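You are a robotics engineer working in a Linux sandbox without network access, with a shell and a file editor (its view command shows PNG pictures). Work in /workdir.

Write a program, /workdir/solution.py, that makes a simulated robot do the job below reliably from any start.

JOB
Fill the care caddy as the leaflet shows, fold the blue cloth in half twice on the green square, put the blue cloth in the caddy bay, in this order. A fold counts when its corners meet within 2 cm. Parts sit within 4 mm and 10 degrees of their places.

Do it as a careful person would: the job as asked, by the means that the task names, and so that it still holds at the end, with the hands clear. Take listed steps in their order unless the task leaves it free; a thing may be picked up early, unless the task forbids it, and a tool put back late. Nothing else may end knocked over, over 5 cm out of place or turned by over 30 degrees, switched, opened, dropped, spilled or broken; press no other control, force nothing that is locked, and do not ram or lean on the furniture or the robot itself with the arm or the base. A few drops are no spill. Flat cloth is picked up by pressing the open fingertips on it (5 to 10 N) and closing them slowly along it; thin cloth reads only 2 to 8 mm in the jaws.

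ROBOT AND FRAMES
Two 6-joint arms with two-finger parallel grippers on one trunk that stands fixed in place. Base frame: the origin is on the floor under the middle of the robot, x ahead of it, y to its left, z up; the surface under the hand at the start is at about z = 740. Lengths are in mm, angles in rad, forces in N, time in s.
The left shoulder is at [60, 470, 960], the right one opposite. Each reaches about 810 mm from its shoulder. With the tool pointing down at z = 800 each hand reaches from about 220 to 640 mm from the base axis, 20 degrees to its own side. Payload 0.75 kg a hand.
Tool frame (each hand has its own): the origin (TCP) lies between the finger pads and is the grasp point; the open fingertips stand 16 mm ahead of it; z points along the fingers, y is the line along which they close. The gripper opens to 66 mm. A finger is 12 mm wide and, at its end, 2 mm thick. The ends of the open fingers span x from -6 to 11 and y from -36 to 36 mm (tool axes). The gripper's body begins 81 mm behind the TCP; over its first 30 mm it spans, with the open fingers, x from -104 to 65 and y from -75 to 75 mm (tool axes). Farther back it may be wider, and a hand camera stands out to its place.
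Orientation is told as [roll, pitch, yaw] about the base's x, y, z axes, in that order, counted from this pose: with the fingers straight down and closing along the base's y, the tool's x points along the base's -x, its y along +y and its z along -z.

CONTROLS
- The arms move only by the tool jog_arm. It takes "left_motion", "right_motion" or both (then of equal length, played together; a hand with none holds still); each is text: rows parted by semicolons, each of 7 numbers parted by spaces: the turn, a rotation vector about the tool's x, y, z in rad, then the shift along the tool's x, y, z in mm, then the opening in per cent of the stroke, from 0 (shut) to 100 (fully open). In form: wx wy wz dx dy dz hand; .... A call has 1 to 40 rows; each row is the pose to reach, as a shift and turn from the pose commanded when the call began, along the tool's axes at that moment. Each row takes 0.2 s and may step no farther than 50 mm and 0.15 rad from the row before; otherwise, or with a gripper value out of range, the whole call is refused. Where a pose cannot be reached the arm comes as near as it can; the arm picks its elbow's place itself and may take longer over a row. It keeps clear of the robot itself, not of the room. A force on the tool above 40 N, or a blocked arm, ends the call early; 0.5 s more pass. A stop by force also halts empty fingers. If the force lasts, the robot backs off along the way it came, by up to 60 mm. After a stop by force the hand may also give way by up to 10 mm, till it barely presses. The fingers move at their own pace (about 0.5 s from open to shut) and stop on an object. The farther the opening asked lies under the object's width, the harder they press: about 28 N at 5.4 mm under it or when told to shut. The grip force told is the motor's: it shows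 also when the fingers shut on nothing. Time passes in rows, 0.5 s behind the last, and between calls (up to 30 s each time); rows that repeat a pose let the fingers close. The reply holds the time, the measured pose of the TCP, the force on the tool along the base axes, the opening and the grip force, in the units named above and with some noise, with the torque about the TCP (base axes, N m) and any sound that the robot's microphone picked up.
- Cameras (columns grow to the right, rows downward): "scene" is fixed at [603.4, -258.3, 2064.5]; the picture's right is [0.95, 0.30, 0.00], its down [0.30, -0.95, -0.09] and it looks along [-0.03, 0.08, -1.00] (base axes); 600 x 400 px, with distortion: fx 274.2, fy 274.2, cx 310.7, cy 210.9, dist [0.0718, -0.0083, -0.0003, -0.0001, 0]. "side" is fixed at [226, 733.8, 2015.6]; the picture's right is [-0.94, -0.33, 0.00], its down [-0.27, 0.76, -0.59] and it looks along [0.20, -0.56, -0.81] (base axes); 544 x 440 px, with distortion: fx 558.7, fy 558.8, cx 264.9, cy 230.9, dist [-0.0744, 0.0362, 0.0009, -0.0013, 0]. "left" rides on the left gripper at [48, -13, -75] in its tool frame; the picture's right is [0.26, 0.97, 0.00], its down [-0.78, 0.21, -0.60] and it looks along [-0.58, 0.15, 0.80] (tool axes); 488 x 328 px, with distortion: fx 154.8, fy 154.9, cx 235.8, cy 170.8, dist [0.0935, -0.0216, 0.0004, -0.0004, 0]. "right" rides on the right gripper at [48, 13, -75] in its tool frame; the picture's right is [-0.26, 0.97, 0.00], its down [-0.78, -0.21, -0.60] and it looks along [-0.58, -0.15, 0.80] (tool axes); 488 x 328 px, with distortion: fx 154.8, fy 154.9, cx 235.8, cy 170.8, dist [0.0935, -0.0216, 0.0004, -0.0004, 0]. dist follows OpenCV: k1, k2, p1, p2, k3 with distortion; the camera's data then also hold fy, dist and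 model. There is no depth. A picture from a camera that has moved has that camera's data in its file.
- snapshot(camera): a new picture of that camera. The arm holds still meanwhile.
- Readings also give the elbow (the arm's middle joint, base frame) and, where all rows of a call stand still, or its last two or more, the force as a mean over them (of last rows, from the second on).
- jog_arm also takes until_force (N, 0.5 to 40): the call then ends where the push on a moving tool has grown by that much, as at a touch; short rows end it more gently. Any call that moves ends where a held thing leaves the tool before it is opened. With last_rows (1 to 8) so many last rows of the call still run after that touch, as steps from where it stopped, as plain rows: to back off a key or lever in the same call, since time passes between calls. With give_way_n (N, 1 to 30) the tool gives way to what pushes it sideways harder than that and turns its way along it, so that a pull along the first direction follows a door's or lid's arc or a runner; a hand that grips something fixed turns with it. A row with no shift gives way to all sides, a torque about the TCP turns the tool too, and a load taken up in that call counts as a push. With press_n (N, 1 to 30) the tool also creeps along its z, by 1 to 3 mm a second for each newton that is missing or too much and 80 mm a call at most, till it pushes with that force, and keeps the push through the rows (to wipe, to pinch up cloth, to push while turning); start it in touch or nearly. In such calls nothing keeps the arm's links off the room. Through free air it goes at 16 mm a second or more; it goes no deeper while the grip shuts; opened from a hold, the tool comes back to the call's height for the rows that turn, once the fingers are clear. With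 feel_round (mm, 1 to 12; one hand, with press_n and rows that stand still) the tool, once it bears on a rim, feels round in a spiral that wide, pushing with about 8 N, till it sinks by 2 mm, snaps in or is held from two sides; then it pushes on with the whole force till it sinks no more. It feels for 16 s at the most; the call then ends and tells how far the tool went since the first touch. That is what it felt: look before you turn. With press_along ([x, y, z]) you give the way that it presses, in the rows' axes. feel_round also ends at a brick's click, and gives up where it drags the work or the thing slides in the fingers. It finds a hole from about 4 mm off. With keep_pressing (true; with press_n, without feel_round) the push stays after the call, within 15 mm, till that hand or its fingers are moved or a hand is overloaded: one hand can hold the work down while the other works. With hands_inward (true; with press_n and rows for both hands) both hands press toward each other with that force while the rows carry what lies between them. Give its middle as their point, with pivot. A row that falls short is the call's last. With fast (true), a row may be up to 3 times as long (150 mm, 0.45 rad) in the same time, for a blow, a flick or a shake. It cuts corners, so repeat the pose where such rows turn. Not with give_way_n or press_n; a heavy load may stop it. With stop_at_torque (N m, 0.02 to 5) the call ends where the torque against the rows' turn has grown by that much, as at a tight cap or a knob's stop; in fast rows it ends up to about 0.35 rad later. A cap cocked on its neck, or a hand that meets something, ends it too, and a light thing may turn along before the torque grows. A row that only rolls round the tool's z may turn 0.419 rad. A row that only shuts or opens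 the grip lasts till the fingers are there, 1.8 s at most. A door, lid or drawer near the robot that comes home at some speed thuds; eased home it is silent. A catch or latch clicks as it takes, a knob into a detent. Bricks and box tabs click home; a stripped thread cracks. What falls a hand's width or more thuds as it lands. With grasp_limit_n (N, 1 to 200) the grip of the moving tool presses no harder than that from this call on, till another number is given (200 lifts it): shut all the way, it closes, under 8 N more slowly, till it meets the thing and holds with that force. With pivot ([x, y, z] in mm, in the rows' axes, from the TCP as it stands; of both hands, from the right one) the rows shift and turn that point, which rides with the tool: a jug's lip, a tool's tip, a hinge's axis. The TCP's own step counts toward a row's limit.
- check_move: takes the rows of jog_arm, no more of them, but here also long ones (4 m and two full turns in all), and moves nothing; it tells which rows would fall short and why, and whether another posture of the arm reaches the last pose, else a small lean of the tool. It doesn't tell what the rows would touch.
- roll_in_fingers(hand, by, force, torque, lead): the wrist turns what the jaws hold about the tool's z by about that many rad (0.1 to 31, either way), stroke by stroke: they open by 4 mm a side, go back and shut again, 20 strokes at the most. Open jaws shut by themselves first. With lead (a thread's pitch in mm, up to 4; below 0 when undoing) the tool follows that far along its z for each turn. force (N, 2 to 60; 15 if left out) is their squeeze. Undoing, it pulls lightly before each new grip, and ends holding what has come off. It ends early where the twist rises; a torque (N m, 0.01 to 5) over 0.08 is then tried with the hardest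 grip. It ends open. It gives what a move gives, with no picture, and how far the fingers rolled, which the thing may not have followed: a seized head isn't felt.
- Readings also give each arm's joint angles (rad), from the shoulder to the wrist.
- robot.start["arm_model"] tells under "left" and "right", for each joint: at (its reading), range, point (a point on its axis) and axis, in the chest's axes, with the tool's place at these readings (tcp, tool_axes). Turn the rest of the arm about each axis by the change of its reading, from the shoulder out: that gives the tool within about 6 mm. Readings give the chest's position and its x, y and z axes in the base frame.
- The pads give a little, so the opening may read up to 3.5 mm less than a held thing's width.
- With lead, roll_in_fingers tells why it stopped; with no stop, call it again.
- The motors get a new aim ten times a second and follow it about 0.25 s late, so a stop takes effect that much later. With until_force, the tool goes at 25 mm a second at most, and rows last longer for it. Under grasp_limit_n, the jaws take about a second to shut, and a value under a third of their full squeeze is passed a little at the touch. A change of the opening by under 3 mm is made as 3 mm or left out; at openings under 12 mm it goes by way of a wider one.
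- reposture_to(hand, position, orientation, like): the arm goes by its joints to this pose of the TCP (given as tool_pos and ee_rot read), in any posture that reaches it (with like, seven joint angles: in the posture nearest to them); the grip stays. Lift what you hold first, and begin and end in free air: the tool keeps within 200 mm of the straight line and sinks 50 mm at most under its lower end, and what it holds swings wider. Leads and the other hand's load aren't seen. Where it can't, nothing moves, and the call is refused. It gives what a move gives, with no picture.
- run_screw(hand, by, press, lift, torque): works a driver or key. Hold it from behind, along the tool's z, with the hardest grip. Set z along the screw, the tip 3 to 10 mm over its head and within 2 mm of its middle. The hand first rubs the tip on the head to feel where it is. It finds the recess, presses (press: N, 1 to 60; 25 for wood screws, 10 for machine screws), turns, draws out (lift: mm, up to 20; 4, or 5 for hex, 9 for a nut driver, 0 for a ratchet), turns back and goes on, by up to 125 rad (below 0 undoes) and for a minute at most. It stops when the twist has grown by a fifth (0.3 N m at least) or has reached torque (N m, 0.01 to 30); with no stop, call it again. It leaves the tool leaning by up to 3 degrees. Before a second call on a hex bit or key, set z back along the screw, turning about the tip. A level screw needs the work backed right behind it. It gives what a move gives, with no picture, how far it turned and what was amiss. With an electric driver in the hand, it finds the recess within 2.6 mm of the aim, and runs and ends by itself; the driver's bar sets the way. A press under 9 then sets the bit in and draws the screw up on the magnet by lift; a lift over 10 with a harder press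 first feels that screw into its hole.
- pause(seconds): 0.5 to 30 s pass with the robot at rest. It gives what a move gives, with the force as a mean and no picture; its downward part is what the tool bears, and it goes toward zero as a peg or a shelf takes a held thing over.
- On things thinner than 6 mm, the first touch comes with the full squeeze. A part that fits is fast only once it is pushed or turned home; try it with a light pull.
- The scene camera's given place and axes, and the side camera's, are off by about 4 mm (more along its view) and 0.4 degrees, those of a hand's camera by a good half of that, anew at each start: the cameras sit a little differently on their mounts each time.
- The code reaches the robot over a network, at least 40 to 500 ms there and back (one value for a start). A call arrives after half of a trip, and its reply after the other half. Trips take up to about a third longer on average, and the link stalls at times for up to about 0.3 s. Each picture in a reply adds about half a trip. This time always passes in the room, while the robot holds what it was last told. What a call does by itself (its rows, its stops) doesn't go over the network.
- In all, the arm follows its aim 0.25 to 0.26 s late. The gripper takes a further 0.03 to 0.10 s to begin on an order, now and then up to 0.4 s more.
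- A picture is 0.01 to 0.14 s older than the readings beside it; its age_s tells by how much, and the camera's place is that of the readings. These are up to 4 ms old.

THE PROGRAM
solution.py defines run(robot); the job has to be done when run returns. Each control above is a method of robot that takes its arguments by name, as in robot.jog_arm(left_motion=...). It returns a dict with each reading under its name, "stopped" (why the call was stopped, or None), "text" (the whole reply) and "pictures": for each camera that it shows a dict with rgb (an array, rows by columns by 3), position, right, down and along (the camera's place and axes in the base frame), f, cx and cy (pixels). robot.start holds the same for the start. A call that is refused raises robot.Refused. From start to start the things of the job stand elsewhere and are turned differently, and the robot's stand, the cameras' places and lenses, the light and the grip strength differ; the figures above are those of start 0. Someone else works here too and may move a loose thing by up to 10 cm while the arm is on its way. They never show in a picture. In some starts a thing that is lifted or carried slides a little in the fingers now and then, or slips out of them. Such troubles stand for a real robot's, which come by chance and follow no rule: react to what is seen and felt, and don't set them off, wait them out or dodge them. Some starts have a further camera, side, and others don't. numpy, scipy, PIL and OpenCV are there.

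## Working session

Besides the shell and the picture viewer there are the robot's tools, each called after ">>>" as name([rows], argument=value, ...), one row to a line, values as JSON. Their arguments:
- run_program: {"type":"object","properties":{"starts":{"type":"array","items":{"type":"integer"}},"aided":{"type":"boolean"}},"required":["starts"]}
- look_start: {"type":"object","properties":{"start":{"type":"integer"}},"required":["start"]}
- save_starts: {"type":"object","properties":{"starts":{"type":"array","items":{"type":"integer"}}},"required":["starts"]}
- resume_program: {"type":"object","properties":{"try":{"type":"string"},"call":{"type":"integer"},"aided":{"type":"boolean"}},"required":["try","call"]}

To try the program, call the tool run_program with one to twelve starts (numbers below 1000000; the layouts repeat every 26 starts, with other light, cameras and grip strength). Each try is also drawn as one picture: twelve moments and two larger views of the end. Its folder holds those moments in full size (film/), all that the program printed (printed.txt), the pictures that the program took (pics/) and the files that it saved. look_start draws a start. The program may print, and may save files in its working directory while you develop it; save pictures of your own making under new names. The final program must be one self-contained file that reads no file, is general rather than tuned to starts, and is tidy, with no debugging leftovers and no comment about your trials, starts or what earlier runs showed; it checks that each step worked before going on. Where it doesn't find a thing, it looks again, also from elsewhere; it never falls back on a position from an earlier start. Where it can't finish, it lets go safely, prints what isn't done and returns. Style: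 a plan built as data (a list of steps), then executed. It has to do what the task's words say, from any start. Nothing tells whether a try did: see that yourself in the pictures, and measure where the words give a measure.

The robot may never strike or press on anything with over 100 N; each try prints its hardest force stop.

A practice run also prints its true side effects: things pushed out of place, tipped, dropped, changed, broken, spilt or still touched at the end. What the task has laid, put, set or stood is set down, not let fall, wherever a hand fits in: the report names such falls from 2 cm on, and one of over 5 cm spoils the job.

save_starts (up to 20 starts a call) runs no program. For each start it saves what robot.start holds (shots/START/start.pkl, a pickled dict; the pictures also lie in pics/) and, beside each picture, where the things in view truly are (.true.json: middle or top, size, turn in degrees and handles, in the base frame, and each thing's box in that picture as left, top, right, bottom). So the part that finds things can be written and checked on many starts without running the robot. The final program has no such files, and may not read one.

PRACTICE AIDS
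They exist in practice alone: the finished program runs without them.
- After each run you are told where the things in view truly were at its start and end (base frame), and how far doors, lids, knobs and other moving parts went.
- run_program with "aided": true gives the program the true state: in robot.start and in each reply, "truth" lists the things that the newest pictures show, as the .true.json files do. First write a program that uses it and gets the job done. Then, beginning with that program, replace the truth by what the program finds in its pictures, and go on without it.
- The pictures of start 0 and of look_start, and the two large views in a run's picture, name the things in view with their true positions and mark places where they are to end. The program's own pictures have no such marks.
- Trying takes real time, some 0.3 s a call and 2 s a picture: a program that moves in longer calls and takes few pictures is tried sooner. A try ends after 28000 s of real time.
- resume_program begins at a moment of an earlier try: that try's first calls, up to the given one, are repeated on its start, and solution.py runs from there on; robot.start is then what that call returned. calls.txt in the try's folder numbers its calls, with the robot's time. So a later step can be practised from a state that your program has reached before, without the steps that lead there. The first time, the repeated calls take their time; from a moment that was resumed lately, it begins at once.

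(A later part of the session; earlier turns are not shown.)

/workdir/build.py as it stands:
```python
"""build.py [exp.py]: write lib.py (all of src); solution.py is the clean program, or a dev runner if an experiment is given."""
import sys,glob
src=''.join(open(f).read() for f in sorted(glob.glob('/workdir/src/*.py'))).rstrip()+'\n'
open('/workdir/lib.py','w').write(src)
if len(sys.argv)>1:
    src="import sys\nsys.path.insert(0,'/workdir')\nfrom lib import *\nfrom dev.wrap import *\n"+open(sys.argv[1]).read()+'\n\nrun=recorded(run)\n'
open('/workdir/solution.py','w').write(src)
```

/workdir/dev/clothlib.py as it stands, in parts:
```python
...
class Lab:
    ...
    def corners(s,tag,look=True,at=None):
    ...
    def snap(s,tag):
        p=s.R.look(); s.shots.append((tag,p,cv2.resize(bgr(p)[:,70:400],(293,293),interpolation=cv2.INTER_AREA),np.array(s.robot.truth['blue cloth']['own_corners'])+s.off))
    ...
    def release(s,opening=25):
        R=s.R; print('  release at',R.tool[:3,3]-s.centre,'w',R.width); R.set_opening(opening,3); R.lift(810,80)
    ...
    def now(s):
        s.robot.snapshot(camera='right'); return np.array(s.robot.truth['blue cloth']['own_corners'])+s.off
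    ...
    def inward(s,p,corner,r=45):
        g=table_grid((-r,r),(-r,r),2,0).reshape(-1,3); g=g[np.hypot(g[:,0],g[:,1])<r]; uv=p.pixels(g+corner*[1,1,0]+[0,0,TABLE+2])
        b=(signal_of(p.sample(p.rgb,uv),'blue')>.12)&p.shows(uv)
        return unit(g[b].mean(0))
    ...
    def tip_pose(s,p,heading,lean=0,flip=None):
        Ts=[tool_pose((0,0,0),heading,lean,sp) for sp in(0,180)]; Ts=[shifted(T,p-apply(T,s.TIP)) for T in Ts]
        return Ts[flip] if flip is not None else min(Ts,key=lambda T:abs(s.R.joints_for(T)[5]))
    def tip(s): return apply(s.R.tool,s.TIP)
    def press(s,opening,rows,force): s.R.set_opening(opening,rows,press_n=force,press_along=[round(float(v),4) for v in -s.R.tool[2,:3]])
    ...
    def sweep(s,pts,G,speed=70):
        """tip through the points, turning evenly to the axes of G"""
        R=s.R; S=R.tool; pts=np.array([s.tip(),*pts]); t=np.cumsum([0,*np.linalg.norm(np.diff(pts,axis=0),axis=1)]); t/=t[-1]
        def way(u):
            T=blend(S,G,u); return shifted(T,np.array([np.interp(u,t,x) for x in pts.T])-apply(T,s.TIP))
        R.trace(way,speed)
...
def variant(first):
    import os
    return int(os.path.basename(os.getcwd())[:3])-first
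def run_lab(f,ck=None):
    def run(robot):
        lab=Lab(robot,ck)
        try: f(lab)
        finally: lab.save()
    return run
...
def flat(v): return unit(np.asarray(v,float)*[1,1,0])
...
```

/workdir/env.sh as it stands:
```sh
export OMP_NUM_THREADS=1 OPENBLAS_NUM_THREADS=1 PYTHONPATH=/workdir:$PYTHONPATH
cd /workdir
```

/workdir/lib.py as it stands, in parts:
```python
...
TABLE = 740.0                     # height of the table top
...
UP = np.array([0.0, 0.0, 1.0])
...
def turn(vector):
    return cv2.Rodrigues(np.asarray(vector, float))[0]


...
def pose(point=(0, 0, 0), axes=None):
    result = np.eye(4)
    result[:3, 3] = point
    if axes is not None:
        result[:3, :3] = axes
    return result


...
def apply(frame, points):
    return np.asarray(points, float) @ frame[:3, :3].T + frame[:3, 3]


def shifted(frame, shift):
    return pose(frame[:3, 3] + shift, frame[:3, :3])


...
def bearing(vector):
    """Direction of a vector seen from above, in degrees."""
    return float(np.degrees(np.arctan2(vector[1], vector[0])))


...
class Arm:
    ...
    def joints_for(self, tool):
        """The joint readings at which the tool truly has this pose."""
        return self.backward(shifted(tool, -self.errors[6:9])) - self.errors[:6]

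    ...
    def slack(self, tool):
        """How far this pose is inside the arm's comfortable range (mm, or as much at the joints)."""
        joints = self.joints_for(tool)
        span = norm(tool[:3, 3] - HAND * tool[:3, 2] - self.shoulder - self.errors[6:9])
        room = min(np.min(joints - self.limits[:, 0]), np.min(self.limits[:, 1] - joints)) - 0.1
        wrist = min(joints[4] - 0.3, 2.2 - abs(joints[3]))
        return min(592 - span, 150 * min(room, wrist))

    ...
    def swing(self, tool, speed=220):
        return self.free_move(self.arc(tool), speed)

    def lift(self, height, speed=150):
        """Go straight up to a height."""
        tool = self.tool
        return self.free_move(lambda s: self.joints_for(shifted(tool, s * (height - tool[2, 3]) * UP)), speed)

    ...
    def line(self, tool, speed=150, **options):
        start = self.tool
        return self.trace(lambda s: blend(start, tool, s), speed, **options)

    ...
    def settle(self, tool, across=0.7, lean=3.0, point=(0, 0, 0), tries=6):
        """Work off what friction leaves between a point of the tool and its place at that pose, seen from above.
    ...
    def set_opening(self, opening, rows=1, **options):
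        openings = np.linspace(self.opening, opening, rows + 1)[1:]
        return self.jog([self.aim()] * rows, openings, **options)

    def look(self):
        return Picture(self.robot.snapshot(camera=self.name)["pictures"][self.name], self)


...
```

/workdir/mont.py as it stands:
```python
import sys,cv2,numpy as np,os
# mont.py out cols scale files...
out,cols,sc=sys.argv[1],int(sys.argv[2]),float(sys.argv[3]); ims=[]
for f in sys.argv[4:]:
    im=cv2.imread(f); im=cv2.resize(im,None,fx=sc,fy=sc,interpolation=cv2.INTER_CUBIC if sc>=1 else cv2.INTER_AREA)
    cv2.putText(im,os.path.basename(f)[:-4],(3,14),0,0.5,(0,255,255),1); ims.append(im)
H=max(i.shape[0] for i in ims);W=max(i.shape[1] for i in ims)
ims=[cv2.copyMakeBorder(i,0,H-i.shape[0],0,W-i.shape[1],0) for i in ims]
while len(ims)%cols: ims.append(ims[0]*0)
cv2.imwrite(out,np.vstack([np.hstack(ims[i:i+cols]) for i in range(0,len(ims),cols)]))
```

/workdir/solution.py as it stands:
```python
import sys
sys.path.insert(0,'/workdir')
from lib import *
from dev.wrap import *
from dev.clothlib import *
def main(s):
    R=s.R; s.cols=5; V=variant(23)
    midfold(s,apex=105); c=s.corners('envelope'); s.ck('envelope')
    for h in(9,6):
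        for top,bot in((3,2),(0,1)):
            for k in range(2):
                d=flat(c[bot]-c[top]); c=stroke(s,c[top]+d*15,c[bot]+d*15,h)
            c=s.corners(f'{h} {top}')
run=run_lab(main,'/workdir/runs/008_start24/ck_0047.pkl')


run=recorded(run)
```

View /workdir/runs/023_start24/shots.png

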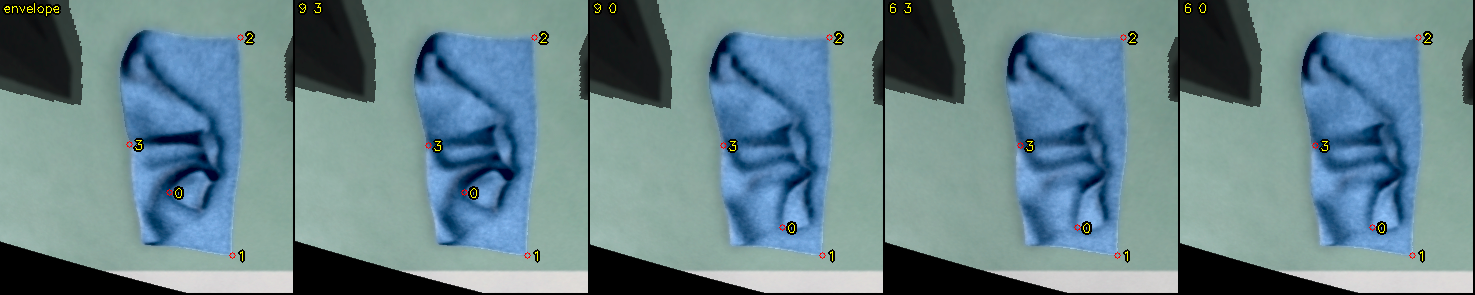

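```bash
. /workdir/env.sh; cat >> dev/clothlib.py <<'E'
def leaned(s,p,closing,d,lean,f):
    return shifted(pose(axes=turn(np.cross(UP,d)*np.radians(lean)))@s.tip_pose(np.zeros(3),closing+90,0,f),p)
def pinch3(s,T,W,force=7,rows=10):
    R=s.R; R.opening=W; R.swing(shifted(T,[0,0,45])); R.line(T,80); R.settle(T,2.5,.3,s.TIP,tries=3); p=apply(T,s.TIP)
    s.press(W,10,force); a=s.tip(); s.press(0,rows,force); s.info='w %.1f drift %s'%(R.width,(s.tip()-p)[:2].round()); return R.width>.8
E
cat > exp/cloth11.py <<'E'
from dev.clothlib import *
# across, W, inset, lean0, lean1, end height
SETS=[[(0,46,35,0,0,12),(0,46,35,0,40,15),(0,56,22,0,0,12),(0,56,22,0,40,15)],
      [(1,40,32,0,40,15),(1,40,32,-30,45,15),(0,46,35,0,0,35),(0,46,14,0,30,15)]]
def main(s):
    R=s.R; s.cols=4; V=variant(24); ims=[]
    for k,(across,W,inset,l0,l1,h) in zip((3,2,1,0),SETS[V]):
        c=s.now(); d=s.inward(s.R.look(),c[k]) if 0 else flat(base.mean(0)-base[k]) if k!=3 else flat(c.mean(0)-c[k])
        if k==3: base=c
        cl=bearing(d)+90*across; p=np.r_[(c[k]+inset*d)[:2],TABLE+9+.1*abs(l0)]
        f=min((0,1),key=lambda f:abs(R.joints_for(leaned(s,p,cl,d,0,f))[5]))
        ok=pinch3(s,leaned(s,p,cl,d,l0,f),W); print(k,SETS[V][3-k],s.info)
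        if not ok: s.release(W); continue
        a=s.tip(); e=np.r_[(a+d*95)[:2],TABLE+h]; G=leaned(s,e,cl,d,l1,f)
        s.sweep([np.r_[((a+e)/2)[:2],TABLE+55],e],G); s.snap(f'{k} held'); t=s.tip(); rel=lambda q:np.round([(q-t)@d,(q-t)@np.cross(UP,d),q[2]-TABLE])
        c1=s.shots[-1][3]; R.set_opening(40,1); R.lift(830,80); c2=s.now(); print('   slack %.0f tip z %.0f held'%(R.slack(G),t[2]-TABLE),rel(c1[k]),'free',rel(c2[k]))
    s.corners('end')
run=run_lab(main,'/workdir/runs/008_start24/ck_0047.pkl')
E
python build.py exp/cloth11.py
```

```text
(no output)
```

>>> resume_program(try="008_start24", call=47, aided=true)

```text
start 24: the program ran to its end; ended at 240 s after 47 calls; force stops 0; side effects: none; picture: runs/024_start24/film.png
truly, at the start (base frame, mm): grease tub middle [373.0, 199.0, 764.0], turned 75.0 degrees; oil bottle middle [365.0, 24.0, 785.0], turned -178.0 degrees; red nozzle brush middle [331.0, -69.0, 793.0], turned -57.0 degrees; yellow nozzle brush middle [345.0, -159.0, 793.0], turned -97.0 degrees; purple nozzle brush middle [284.0, -88.0, 793.0], turned -58.0 degrees; grease tub lid middle [318.0, 100.0, 746.0], turned 104.0 degrees; oil bottle cap middle [329.0, -208.0, 749.0], turned 140.0 degrees; blue cloth middle [506.0, -219.0, 741.0], its own corners [[357.0, -76.0, 741.0], [363.0, -357.0, 741.0], [646.0, -356.0, 741.0], [641.0, -76.0, 743.0]], 100% lying open; green square top [577.0, -565.0, 740.0], turned 90.0 degrees; caddy bay top [512.0, 50.0, 744.0], turned 90.0 degrees; care caddy middle [512.0, 105.0, 750.0], turned -90.0 degrees; caddy leaflet middle [747.0, 32.0, 873.0], turned -91.0 degrees
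truly, at the end (base frame, mm): grease tub middle [373.0, 199.0, 764.0], turned 75.0 degrees; oil bottle middle [365.0, 24.0, 785.0], turned -178.0 degrees; red nozzle brush middle [331.0, -69.0, 793.0], turned -57.0 degrees; yellow nozzle brush middle [345.0, -159.0, 793.0], turned -97.0 degrees; purple nozzle brush middle [284.0, -88.0, 793.0], turned -58.0 degrees; grease tub lid middle [318.0, 100.0, 746.0], turned 104.0 degrees; oil bottle cap middle [328.0, -212.0, 749.0], turned -88.0 degrees; blue cloth middle [439.0, -458.0, 747.0], its own corners [[388.0, -436.0, 742.0], [418.0, -494.0, 757.0], [450.0, -462.0, 742.0], [454.0, -447.0, 763.0]], 54% lying open; green square top [577.0, -565.0, 740.0], turned 90.0 degrees; caddy bay top [512.0, 50.0, 744.0], turned 90.0 degrees; fuse carton middle [562.0, 663.0, 750.0], turned -96.0 degrees; white spares box right front ear middle [480.0, 770.0, 741.0], turned to -0.0 degrees (shut 90.0, open 0.0); care caddy middle [512.0, 105.0, 750.0], turned -90.0 degrees; filter cartridge middle [652.0, 668.0, 750.0], turned -90.0 degrees
truly, parts that move: white spares box right front ear turns from 90 (shut) to 0 (open) degrees: -0 at the start, -0 to -0 on the way, -0 at the end
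3 (0, 46, 35, 0, 0, 12) w 2.5 drift [4. 1.]
   slack 75 tip z 12 held [-8. -0.  3.] free [25.  3. 23.]
2 (0, 46, 35, 0, 40, 15) w 2.3 drift [5. 1.]
   slack 40 tip z 19 held [-2.  2. 18.] free [44. -2.  6.]
1 (0, 56, 22, 0, 0, 12) w 2.1 drift [1. 1.]
   slack 53 tip z 21 held [ 1. -6. 22.] free [11. -7. 17.]
0 (0, 56, 22, 0, 40, 15) w 1.9 drift [1. 1.]
   slack 60 tip z 24 held [-1.  2. 24.] free [ -1. -21.   2.]
end [[-50, 34, 2], [-20, -24, 17], [12, 8, 2], [16, 23, 23]] top 779.0 open 0.54
calls 47 wall 129 cpu 2
```

>>> resume_program(try="008_start24", call=47, aided=true)

```text
start 24: the program ran to its end; ended at 238 s after 49 calls; force stops 0; side effects: none; picture: runs/025_start24/film.png
truly, at the start (base frame, mm): grease tub middle [373.0, 199.0, 764.0], turned 75.0 degrees; oil bottle middle [365.0, 24.0, 785.0], turned -178.0 degrees; red nozzle brush middle [331.0, -69.0, 793.0], turned -57.0 degrees; yellow nozzle brush middle [345.0, -159.0, 793.0], turned -97.0 degrees; purple nozzle brush middle [284.0, -88.0, 793.0], turned -58.0 degrees; grease tub lid middle [318.0, 100.0, 746.0], turned 104.0 degrees; oil bottle cap middle [329.0, -208.0, 749.0], turned 140.0 degrees; blue cloth middle [506.0, -219.0, 741.0], its own corners [[357.0, -76.0, 741.0], [363.0, -357.0, 741.0], [646.0, -356.0, 741.0], [641.0, -76.0, 743.0]], 100% lying open; green square top [577.0, -565.0, 740.0], turned 90.0 degrees; caddy bay top [512.0, 50.0, 744.0], turned 90.0 degrees; care caddy middle [512.0, 105.0, 750.0], turned -90.0 degrees; caddy leaflet middle [747.0, 32.0, 873.0], turned -91.0 degrees
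truly, at the end (base frame, mm): grease tub middle [373.0, 199.0, 764.0], turned 75.0 degrees; oil bottle middle [365.0, 24.0, 785.0], turned -178.0 degrees; red nozzle brush middle [331.0, -69.0, 793.0], turned -57.0 degrees; yellow nozzle brush middle [345.0, -159.0, 793.0], turned -97.0 degrees; purple nozzle brush middle [284.0, -88.0, 793.0], turned -58.0 degrees; grease tub lid middle [318.0, 100.0, 746.0], turned 104.0 degrees; oil bottle cap middle [328.0, -212.0, 749.0], turned -88.0 degrees; blue cloth middle [442.0, -439.0, 744.0], its own corners [[436.0, -364.0, 749.0], [424.0, -442.0, 761.0], [561.0, -585.0, 741.0], [563.0, -306.0, 743.0]], 75% lying open; green square top [577.0, -565.0, 740.0], turned 90.0 degrees; caddy bay top [512.0, 50.0, 744.0], turned 90.0 degrees; fuse carton middle [562.0, 663.0, 750.0], turned -96.0 degrees; white spares box right front ear middle [480.0, 770.0, 741.0], turned to -0.0 degrees (shut 90.0, open 0.0); care caddy middle [512.0, 105.0, 750.0], turned -90.0 degrees; filter cartridge middle [652.0, 668.0, 750.0], turned -90.0 degrees
truly, parts that move: white spares box right front ear turns from 90 (shut) to 0 (open) degrees: -0 at the start, -0 to -0 on the way, -0 at the end
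3 (1, 40, 32, 0, 40, 15) w 1.9 drift [4. 1.]
   [54] stopped in row 5 (right hand): the held thing left the tool; the commanded pose is now the measured one ['stopped in row 5 (right hand): the held thing left the tool; the commanded pose is now the measured one']
   slack 31 tip z 35 held [-65. -20.   3.] free [-65. -20.   3.]
   [61] None ['right hand out of reach, approached as far as the arm can: row 1 (row 1: joint 2 at its end (1 is at the shoulder); short by 5.0 mm and 0.0 rad)']
   [65] None ['right hand out of reach, approached as far as the arm can: row 6 (row 6: joint 2 at its end (1 is at the shoulder); short by 0.0 mm and 0.0 rad)']
   [66] None ['right hand out of reach, approached as far as the arm can: row 4 (row 4: joint 2 at its end (1 is at the shoulder); short by 0.0 mm and 0.0 rad)']
2 (1, 40, 32, -30, 45, 15) w 23.7 drift [-12.   5.]
   slack 51 tip z 20 held [-135.   -4.    1.] free [-135.   -4.    1.]
1 (0, 46, 35, 0, 0, 35) w 2.3 drift [1. 1.]
   slack 57 tip z 44 held [-9.  5. 32.] free [49.  3. 21.]
0 (0, 46, 14, 0, 30, 15) w 2.1 drift [1. 1.]
   slack 84 tip z 24 held [-2.  4. 23.] free [14. 69.  9.]
end [[-2, 106, 9], [-14, 28, 21], [123, -115, 1], [125, 164, 3]] top 775.0 open 0.75
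calls 49 wall 119 cpu 1
```

```bash
cd /workdir && python mont.py v/a.png 2 0.62 runs/024_start24/shots.png runs/025_start24/shots.png
```

```text
(no output)
```

View /workdir/v/a.png

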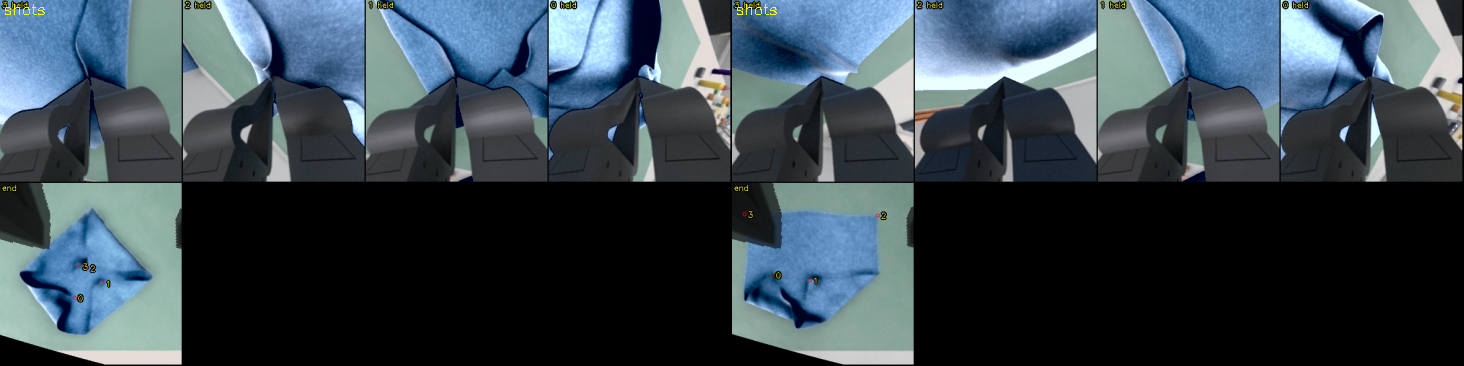

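```bash
cd /workdir; ls; ls src dev exp sim; wc -l src/* dev/*.py sim/*.py; cat env.sh; cat build.py
```

```text
__pycache__
build.py
dev
env.sh
exp
lib.py
model16.pkl
model2.pkl
mont.py
old
pics
runs
shots
sim
solution.py
src
start0
summ.py
t.py
v
dev:
__pycache__
clothlib.py
kin.py
recal.py
replay.py
t_cam.py
view.py
wrap.py

exp:
cloth1.py
cloth10.py
cloth11.py
cloth2.py
cloth3.py
cloth4.py
cloth5.py
cloth6.py
cloth7.py
cloth8.py
cloth9.py
model.py

sim:
cloth.py
cma.py
episodes.pkl
episodes.py
fit.py
fold.py
jit.py
o1.py
o1_corner.pkl
t1.py
t2.py
t3.py

src:
00_head.py
10_geometry.py
20_arm.py
25_gripper.py
30_picture.py
40_calibration.py
   23 src/00_head.py
   72 src/10_geometry.py
  207 src/20_arm.py
   70 src/25_gripper.py
  158 src/30_picture.py
  231 src/40_calibration.py
  153 dev/clothlib.py
   54 dev/kin.py
   20 dev/recal.py
   16 dev/replay.py
   22 dev/t_cam.py
   15 dev/view.py
   28 dev/wrap.py
  161 sim/cloth.py
   13 sim/cma.py
   37 sim/episodes.py
   32 sim/fit.py
   32 sim/fold.py
  110 sim/jit.py
   21 sim/o1.py
   11 sim/t1.py
    5 sim/t2.py
   15 sim/t3.py
 1506 total
export OMP_NUM_THREADS=1 OPENBLAS_NUM_THREADS=1 PYTHONPATH=/workdir:$PYTHONPATH
cd /workdir
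"""build.py [exp.py]: write lib.py (all of src); solution.py is the clean program, or a dev runner if an experiment is given."""
import sys,glob
src=''.join(open(f).read() for f in sorted(glob.glob('/workdir/src/*.py'))).rstrip()+'\n'
open('/workdir/lib.py','w').write(src)
if len(sys.argv)>1:
    src="import sys\nsys.path.insert(0,'/workdir')\nfrom lib import *\nfrom dev.wrap import *\n"+open(sys.argv[1]).read()+'\n\nrun=recorded(run)\n'
open('/workdir/solution.py','w').write(src)
```

```bash
cd /workdir; cat src/00_head.py src/10_geometry.py src/20_arm.py
```

```text
"""Fill the care caddy, fold the blue cloth twice on the green square and lay it in the caddy's bay.

Lengths are in mm and poses are 4 x 4 matrices in the base frame, unless a name says otherwise.
"""
import itertools
from dataclasses import dataclass, field

import cv2
import numpy as np
from scipy import ndimage
from scipy.optimize import least_squares
from scipy.spatial.transform import Rotation

TABLE = 740.0                     # height of the table top
DECK = TABLE + 20                 # height of the caddy's top face
FLOOR = TABLE + 4                 # height of the floor of its bay and pockets
UP = np.array([0.0, 0.0, 1.0])


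class Trouble(Exception):
    """A step did not work out."""


# ---------------------------------------------------------------- geometry

def turn(vector):
    return cv2.Rodrigues(np.asarray(vector, float))[0]


def turn_vector(matrix):
    return Rotation.from_matrix(matrix[:3, :3]).as_rotvec()


def pose(point=(0, 0, 0), axes=None):
    result = np.eye(4)
    result[:3, 3] = point
    if axes is not None:
        result[:3, :3] = axes
    return result


def flat_pose(x, y, yaw, z=TABLE):
    return pose([x, y, z], turn([0, 0, yaw]))


def inverse(frame):
    return pose(-frame[:3, :3].T @ frame[:3, 3], frame[:3, :3].T)


def apply(frame, points):
    return np.asarray(points, float) @ frame[:3, :3].T + frame[:3, 3]


def shifted(frame, shift):
    return pose(frame[:3, 3] + shift, frame[:3, :3])


def blend(first, second, share):
    axes = turn(share * turn_vector(second[:3, :3] @ first[:3, :3].T)) @ first[:3, :3]
    return pose(first[:3, 3] + share * (second[:3, 3] - first[:3, 3]), axes)


def unit(vectors):
    vectors = np.asarray(vectors, float)
    return vectors / np.maximum(np.linalg.norm(vectors, axis=-1, keepdims=True), 1e-9)


def norm(vector):
    return float(np.linalg.norm(vector))


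def bearing(vector):
    """Direction of a vector seen from above, in degrees."""
    return float(np.degrees(np.arctan2(vector[1], vector[0])))


def level(degrees):
    """The horizontal unit vector with that bearing."""
    return np.array([np.cos(np.radians(degrees)), np.sin(np.radians(degrees)), 0.0])


def circle(count):
    angles = np.arange(count) * 2 * np.pi / count
    return np.c_[np.cos(angles), np.sin(angles), np.zeros(count)]


FINGERS_DOWN = np.diag([-1.0, 1.0, -1.0])


def tool_pose(point, heading, tilt=0.0, spin=0.0):
    """Fingers down, then leaning by tilt towards the heading and spun about themselves (degrees)."""
    axes = Rotation.from_euler("ZYZ", [heading, -tilt, spin], degrees=True).as_matrix()
    return pose(point, axes @ FINGERS_DOWN)


# ---------------------------------------------------------------- arms

UPPER_ARM, FOREARM, HAND = 305.85, 300.0, 199.7
UPPER_ARM_RISE = 1.3748           # elevation of the upper arm at joint reading zero
STROKE = 66.0                     # opening of the gripper
JOINTS = [0, 1, 3, 4, 5, 6]       # the robot lists a seventh joint that does not move
SAG = np.radians([0.0, -0.22, -0.17, 0.0, 0.0, 0.0])        # how far a joint's aim has to lead it,
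FRICTION = np.radians([0.17, 0.55, 0.3, 0.3, 0.2, 0.28])    # for its load and in the way it moves
AGILITY = np.radians([0.3, 0.07, 0.14, 0.8, 0.8, 0.8])      # how much of a fine correction each joint takes on
MAX_ROWS = 40


class Arm:
    """One arm: its kinematics, the errors of its readings, and its motions in true coordinates."""

    def __init__(self, robot, name):
        self.robot, self.name = robot, name
        self.sign = 1 if name == "right" else -1
        model = robot.start["arm_model"][name]
        self.shoulder = np.round(robot.start["chest position"], -1) + model["point"][1]
        self.limits = np.array(model["range"])[JOINTS]
        self.errors = np.zeros(15)      # joint offsets, shift of the base, shift and turn of the camera
        self.opening = STROKE
        self.white = white_of(robot.start["pictures"][name]["rgb"])
        self.take_readings(robot.start)
        self.command, self.doubt = self.reading, 0.2
        self.mount = inverse(self.reading) @ camera_pose(robot.start["pictures"][name])

    def take_readings(self, reply):
        axes = Rotation.from_euler("xyz", reply[f"{self.name}_ee_rot"]).as_matrix() @ FINGERS_DOWN
        self.reading = pose(reply[f"{self.name}_tool_pos"], axes)
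        self.joints = np.array(reply[f"{self.name}_joint angles"])[JOINTS]
        self.width = reply[f"{self.name}_gripper_width"]
        self.force = np.array(reply[f"{self.name}_contact_force"])
        self.reply = reply

    def forward(self, joints):
        """The pose of the tool of a faultless arm at these joint angles."""
        sign = self.sign
        axes = turn([0, 0, sign * joints[0]])
        wrist = self.shoulder + axes @ turn([0, joints[1] - UPPER_ARM_RISE, 0])[:, 0] * UPPER_ARM
        axes = axes @ turn([0, joints[1] + joints[2] - np.pi / 2, 0])
        wrist = wrist + axes[:, 0] * FOREARM
        axes = axes @ turn([sign * joints[3], 0, 0]) @ turn([0, joints[4] + np.pi / 2, 0])
        axes = axes @ turn([0, 0, sign * joints[5]])
        return pose(wrist + axes[:, 2] * HAND, axes)

    def backward(self, tool):
        """The joint angles of a faultless arm for this pose, stretched out if it is too far."""
        wrist = tool[:3, 3] - HAND * tool[:3, 2] - self.shoulder
        heading = np.arctan2(wrist[1], wrist[0])
        span = np.clip(norm(wrist), 60, UPPER_ARM + FOREARM - 1)
        rise = np.arctan2(wrist[2], np.hypot(wrist[0], wrist[1]))
        upper = rise + np.arccos((UPPER_ARM ** 2 + span ** 2 - FOREARM ** 2) / (2 * UPPER_ARM * span))
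        fore = rise - np.arccos((FOREARM ** 2 + span ** 2 - UPPER_ARM ** 2) / (2 * FOREARM * span))
        axes = turn([0, 0, heading]) @ turn([0, -fore, 0])
        along, side, above = axes.T @ tool[:3, 2]
        roll, pitch = np.arctan2(side, -above), np.arccos(np.clip(along, -1, 1))
        rest = (axes @ turn([roll, 0, 0]) @ turn([0, pitch + np.pi / 2, 0])).T @ tool[:3, 0]
        shoulder = UPPER_ARM_RISE - upper
        return np.array([self.sign * heading, shoulder, np.pi / 2 - shoulder - fore,
                         self.sign * roll, pitch, self.sign * np.arctan2(rest[1], rest[0])])

    def true_pose(self, joints, errors=None):
        errors = self.errors if errors is None else errors
        return shifted(self.forward(joints + errors[:6]), errors[6:9])

    def corrected(self, reading, joints, errors=None):
        """Where the tool truly is when it is read at this pose."""
        return self.true_pose(joints, errors) @ inverse(self.forward(joints)) @ reading

    def true_mount(self, errors=None):
        errors = self.errors if errors is None else errors
        return pose(self.mount[:3, 3] + errors[9:12], turn(errors[12:15]) @ self.mount[:3, :3])

    def joints_for(self, tool):
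        """The joint readings at which the tool truly has this pose."""
        return self.backward(shifted(tool, -self.errors[6:9])) - self.errors[:6]

    @property
    def tool(self):
        return self.corrected(self.reading, self.joints)

    def heading_to(self, point):
        return bearing(np.asarray(point)[:2] - self.shoulder[:2])

    def slack(self, tool):
        """How far this pose is inside the arm's comfortable range (mm, or as much at the joints)."""
        joints = self.joints_for(tool)
        span = norm(tool[:3, 3] - HAND * tool[:3, 2] - self.shoulder - self.errors[6:9])
        room = min(np.min(joints - self.limits[:, 0]), np.min(self.limits[:, 1] - joints)) - 0.1
        wrist = min(joints[4] - 0.3, 2.2 - abs(joints[3]))
        return min(592 - span, 150 * min(room, wrist))

    def jog(self, path, openings=None, **options):
        """Send the arm through these joint readings, one for each row."""
        openings = [self.opening] * len(path) if openings is None else list(openings)
        for first in range(0, len(path), MAX_ROWS):
            rows, back = [], inverse(self.command)
            for joints, opening in zip(path[first:first + MAX_ROWS], openings[first:]):
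                goal = self.forward(joints)
                step = back @ goal
                rows.append(" ".join(f"{v:.4f}" for v in
                                     (*turn_vector(step), *step[:3, 3], 100 * opening / STROKE)))
            self.take_readings(self.robot.jog_arm(**{f"{self.name}_motion": ";".join(rows)}, **options))
            self.opening = opening
            # Rows count from the robot's own aim, which it moves untold when it halts or presses.
            halted = self.reply["stopped"] or "out of reach" in self.reply["text"]
            self.command = self.reading if halted else goal
            if "press_n" in options and not halted:
                sunk = self.reading[2, 3] - 1.8 * options["press_n"] - goal[2, 3]
                along = goal[:3, :3] @ options.get("press_along", UP)
                self.command = shifted(goal, along * sunk / along[2])
            self.doubt = 1.0 if halted or "press_n" in options else self.doubt
            if halted:
                return False
        return True

    def aim(self):
        return self.backward(self.command)

    def free_move(self, way, speed):
        """A move through free air; how far it ends from its goal tells where the robot's aim has got to."""
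        arrived = self.follow(way, speed)
        if arrived:
            miss = self.reading @ inverse(self.forward(way(1)))
            self.command = blend(self.command, miss @ self.command, self.doubt)
            self.doubt = max(self.doubt / (1 + self.doubt), 0.2)
        return arrived

    def follow(self, way, speed, keep_lead=False, **options):
        """Move along way(0..1), which gives joint readings, easing in and out."""
        shares = np.linspace(0, 1, 41)
        samples = [self.forward(way(s)) for s in shares]
        times = np.cumsum([0] + [max(norm(b[:3, 3] - a[:3, 3]) / min(speed * 0.2, 44),
                                     norm(turn_vector(b @ inverse(a))) / 0.125, 1e-6)
                                 for a, b in zip(samples, samples[1:])])
        count = int(np.ceil(times[-1])) + 3
        pace = np.minimum(np.minimum(np.arange(1, count + 1), np.arange(count, 0, -1)) / 2.5, 1)
        first_lead, path = self.aim() - way(0), []
        for row, s in enumerate(np.interp(np.cumsum(pace) / pace.sum(), times / times[-1], shares)):
            moving = np.clip((way(s) - way(max(s - 0.1, 0))) / np.radians(0.1), -1, 1)
            taken_up = 0 if keep_lead else min((row + 1) / 4, 1)
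            path.append(way(s) + (1 - taken_up) * first_lead + taken_up * (SAG + moving * FRICTION))
        return self.jog(path, **options)

    def arc(self, tool):
        """The shortest way of the joints to a pose, lifted where it would dip under its two ends."""
        start, goal, heights = self.joints, self.joints_for(tool), (self.tool[2, 3], tool[2, 3])

        def way(s):
            between = self.true_pose(start + s * (goal - start))
            return self.joints_for(shifted(between, UP * max(np.interp(s, (0, 1), heights) - between[2, 3], 0)))
        return way

    def swing(self, tool, speed=220):
        return self.free_move(self.arc(tool), speed)

    def lift(self, height, speed=150):
        """Go straight up to a height."""
        tool = self.tool
        return self.free_move(lambda s: self.joints_for(shifted(tool, s * (height - tool[2, 3]) * UP)), speed)

    def trace(self, way, speed=150, **options):
        """Move the tool through the poses way(0..1), beginning where it is."""
        return self.follow(lambda s: self.joints_for(way(s)), speed, **options)

    def line(self, tool, speed=150, **options):
        start = self.tool
        return self.trace(lambda s: blend(start, tool, s), speed, **options)

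    def creep(self, shift, speed=30, **options):
        """Go on by a short straight step with the joints loaded as they are."""
        return self.line(shifted(self.tool, shift), speed, keep_lead=True, **options)

    def settle(self, tool, across=0.7, lean=3.0, point=(0, 0, 0), tries=6):
        """Work off what friction leaves between a point of the tool and its place at that pose, seen from above.

        across (mm) and lean (degrees) say what may be left; the wrist, which sticks least, does the most.
        """
        allowed = np.r_[across, across, np.radians([lean, lean, 2.0])]

        def miss_of(at):
            return np.r_[(apply(tool, point) - apply(at, point))[:2], turn_vector(tool @ inverse(at))] / allowed

        for _ in range(tries):
            miss = miss_of(self.tool)
            if max(norm(miss[:2]), norm(miss[2:4]), abs(miss[4])) < 1:
                return True
            here = miss_of(self.true_pose(self.joints))
            slopes = np.array([here - miss_of(self.true_pose(self.joints + 1e-3 * step))
                               for step in np.diag(AGILITY)]).T / 1e-3
            change = AGILITY * (slopes.T @ np.linalg.solve(slopes @ slopes.T + 0.1 * np.eye(5), miss))
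            change *= min(1, np.radians(3) / np.abs(change).max())
            way = np.sign(change) * (np.abs(change) > np.radians(0.07))
            lead = self.aim() - self.joints
            self.jog([self.aim() + 0.85 * change + way * np.clip(0.6 * FRICTION - way * (lead - SAG), 0, 1.5 * FRICTION)])
        return False

    def set_opening(self, opening, rows=1, **options):
        openings = np.linspace(self.opening, opening, rows + 1)[1:]
        return self.jog([self.aim()] * rows, openings, **options)

    def look(self):
        return Picture(self.robot.snapshot(camera=self.name)["pictures"][self.name], self)
```

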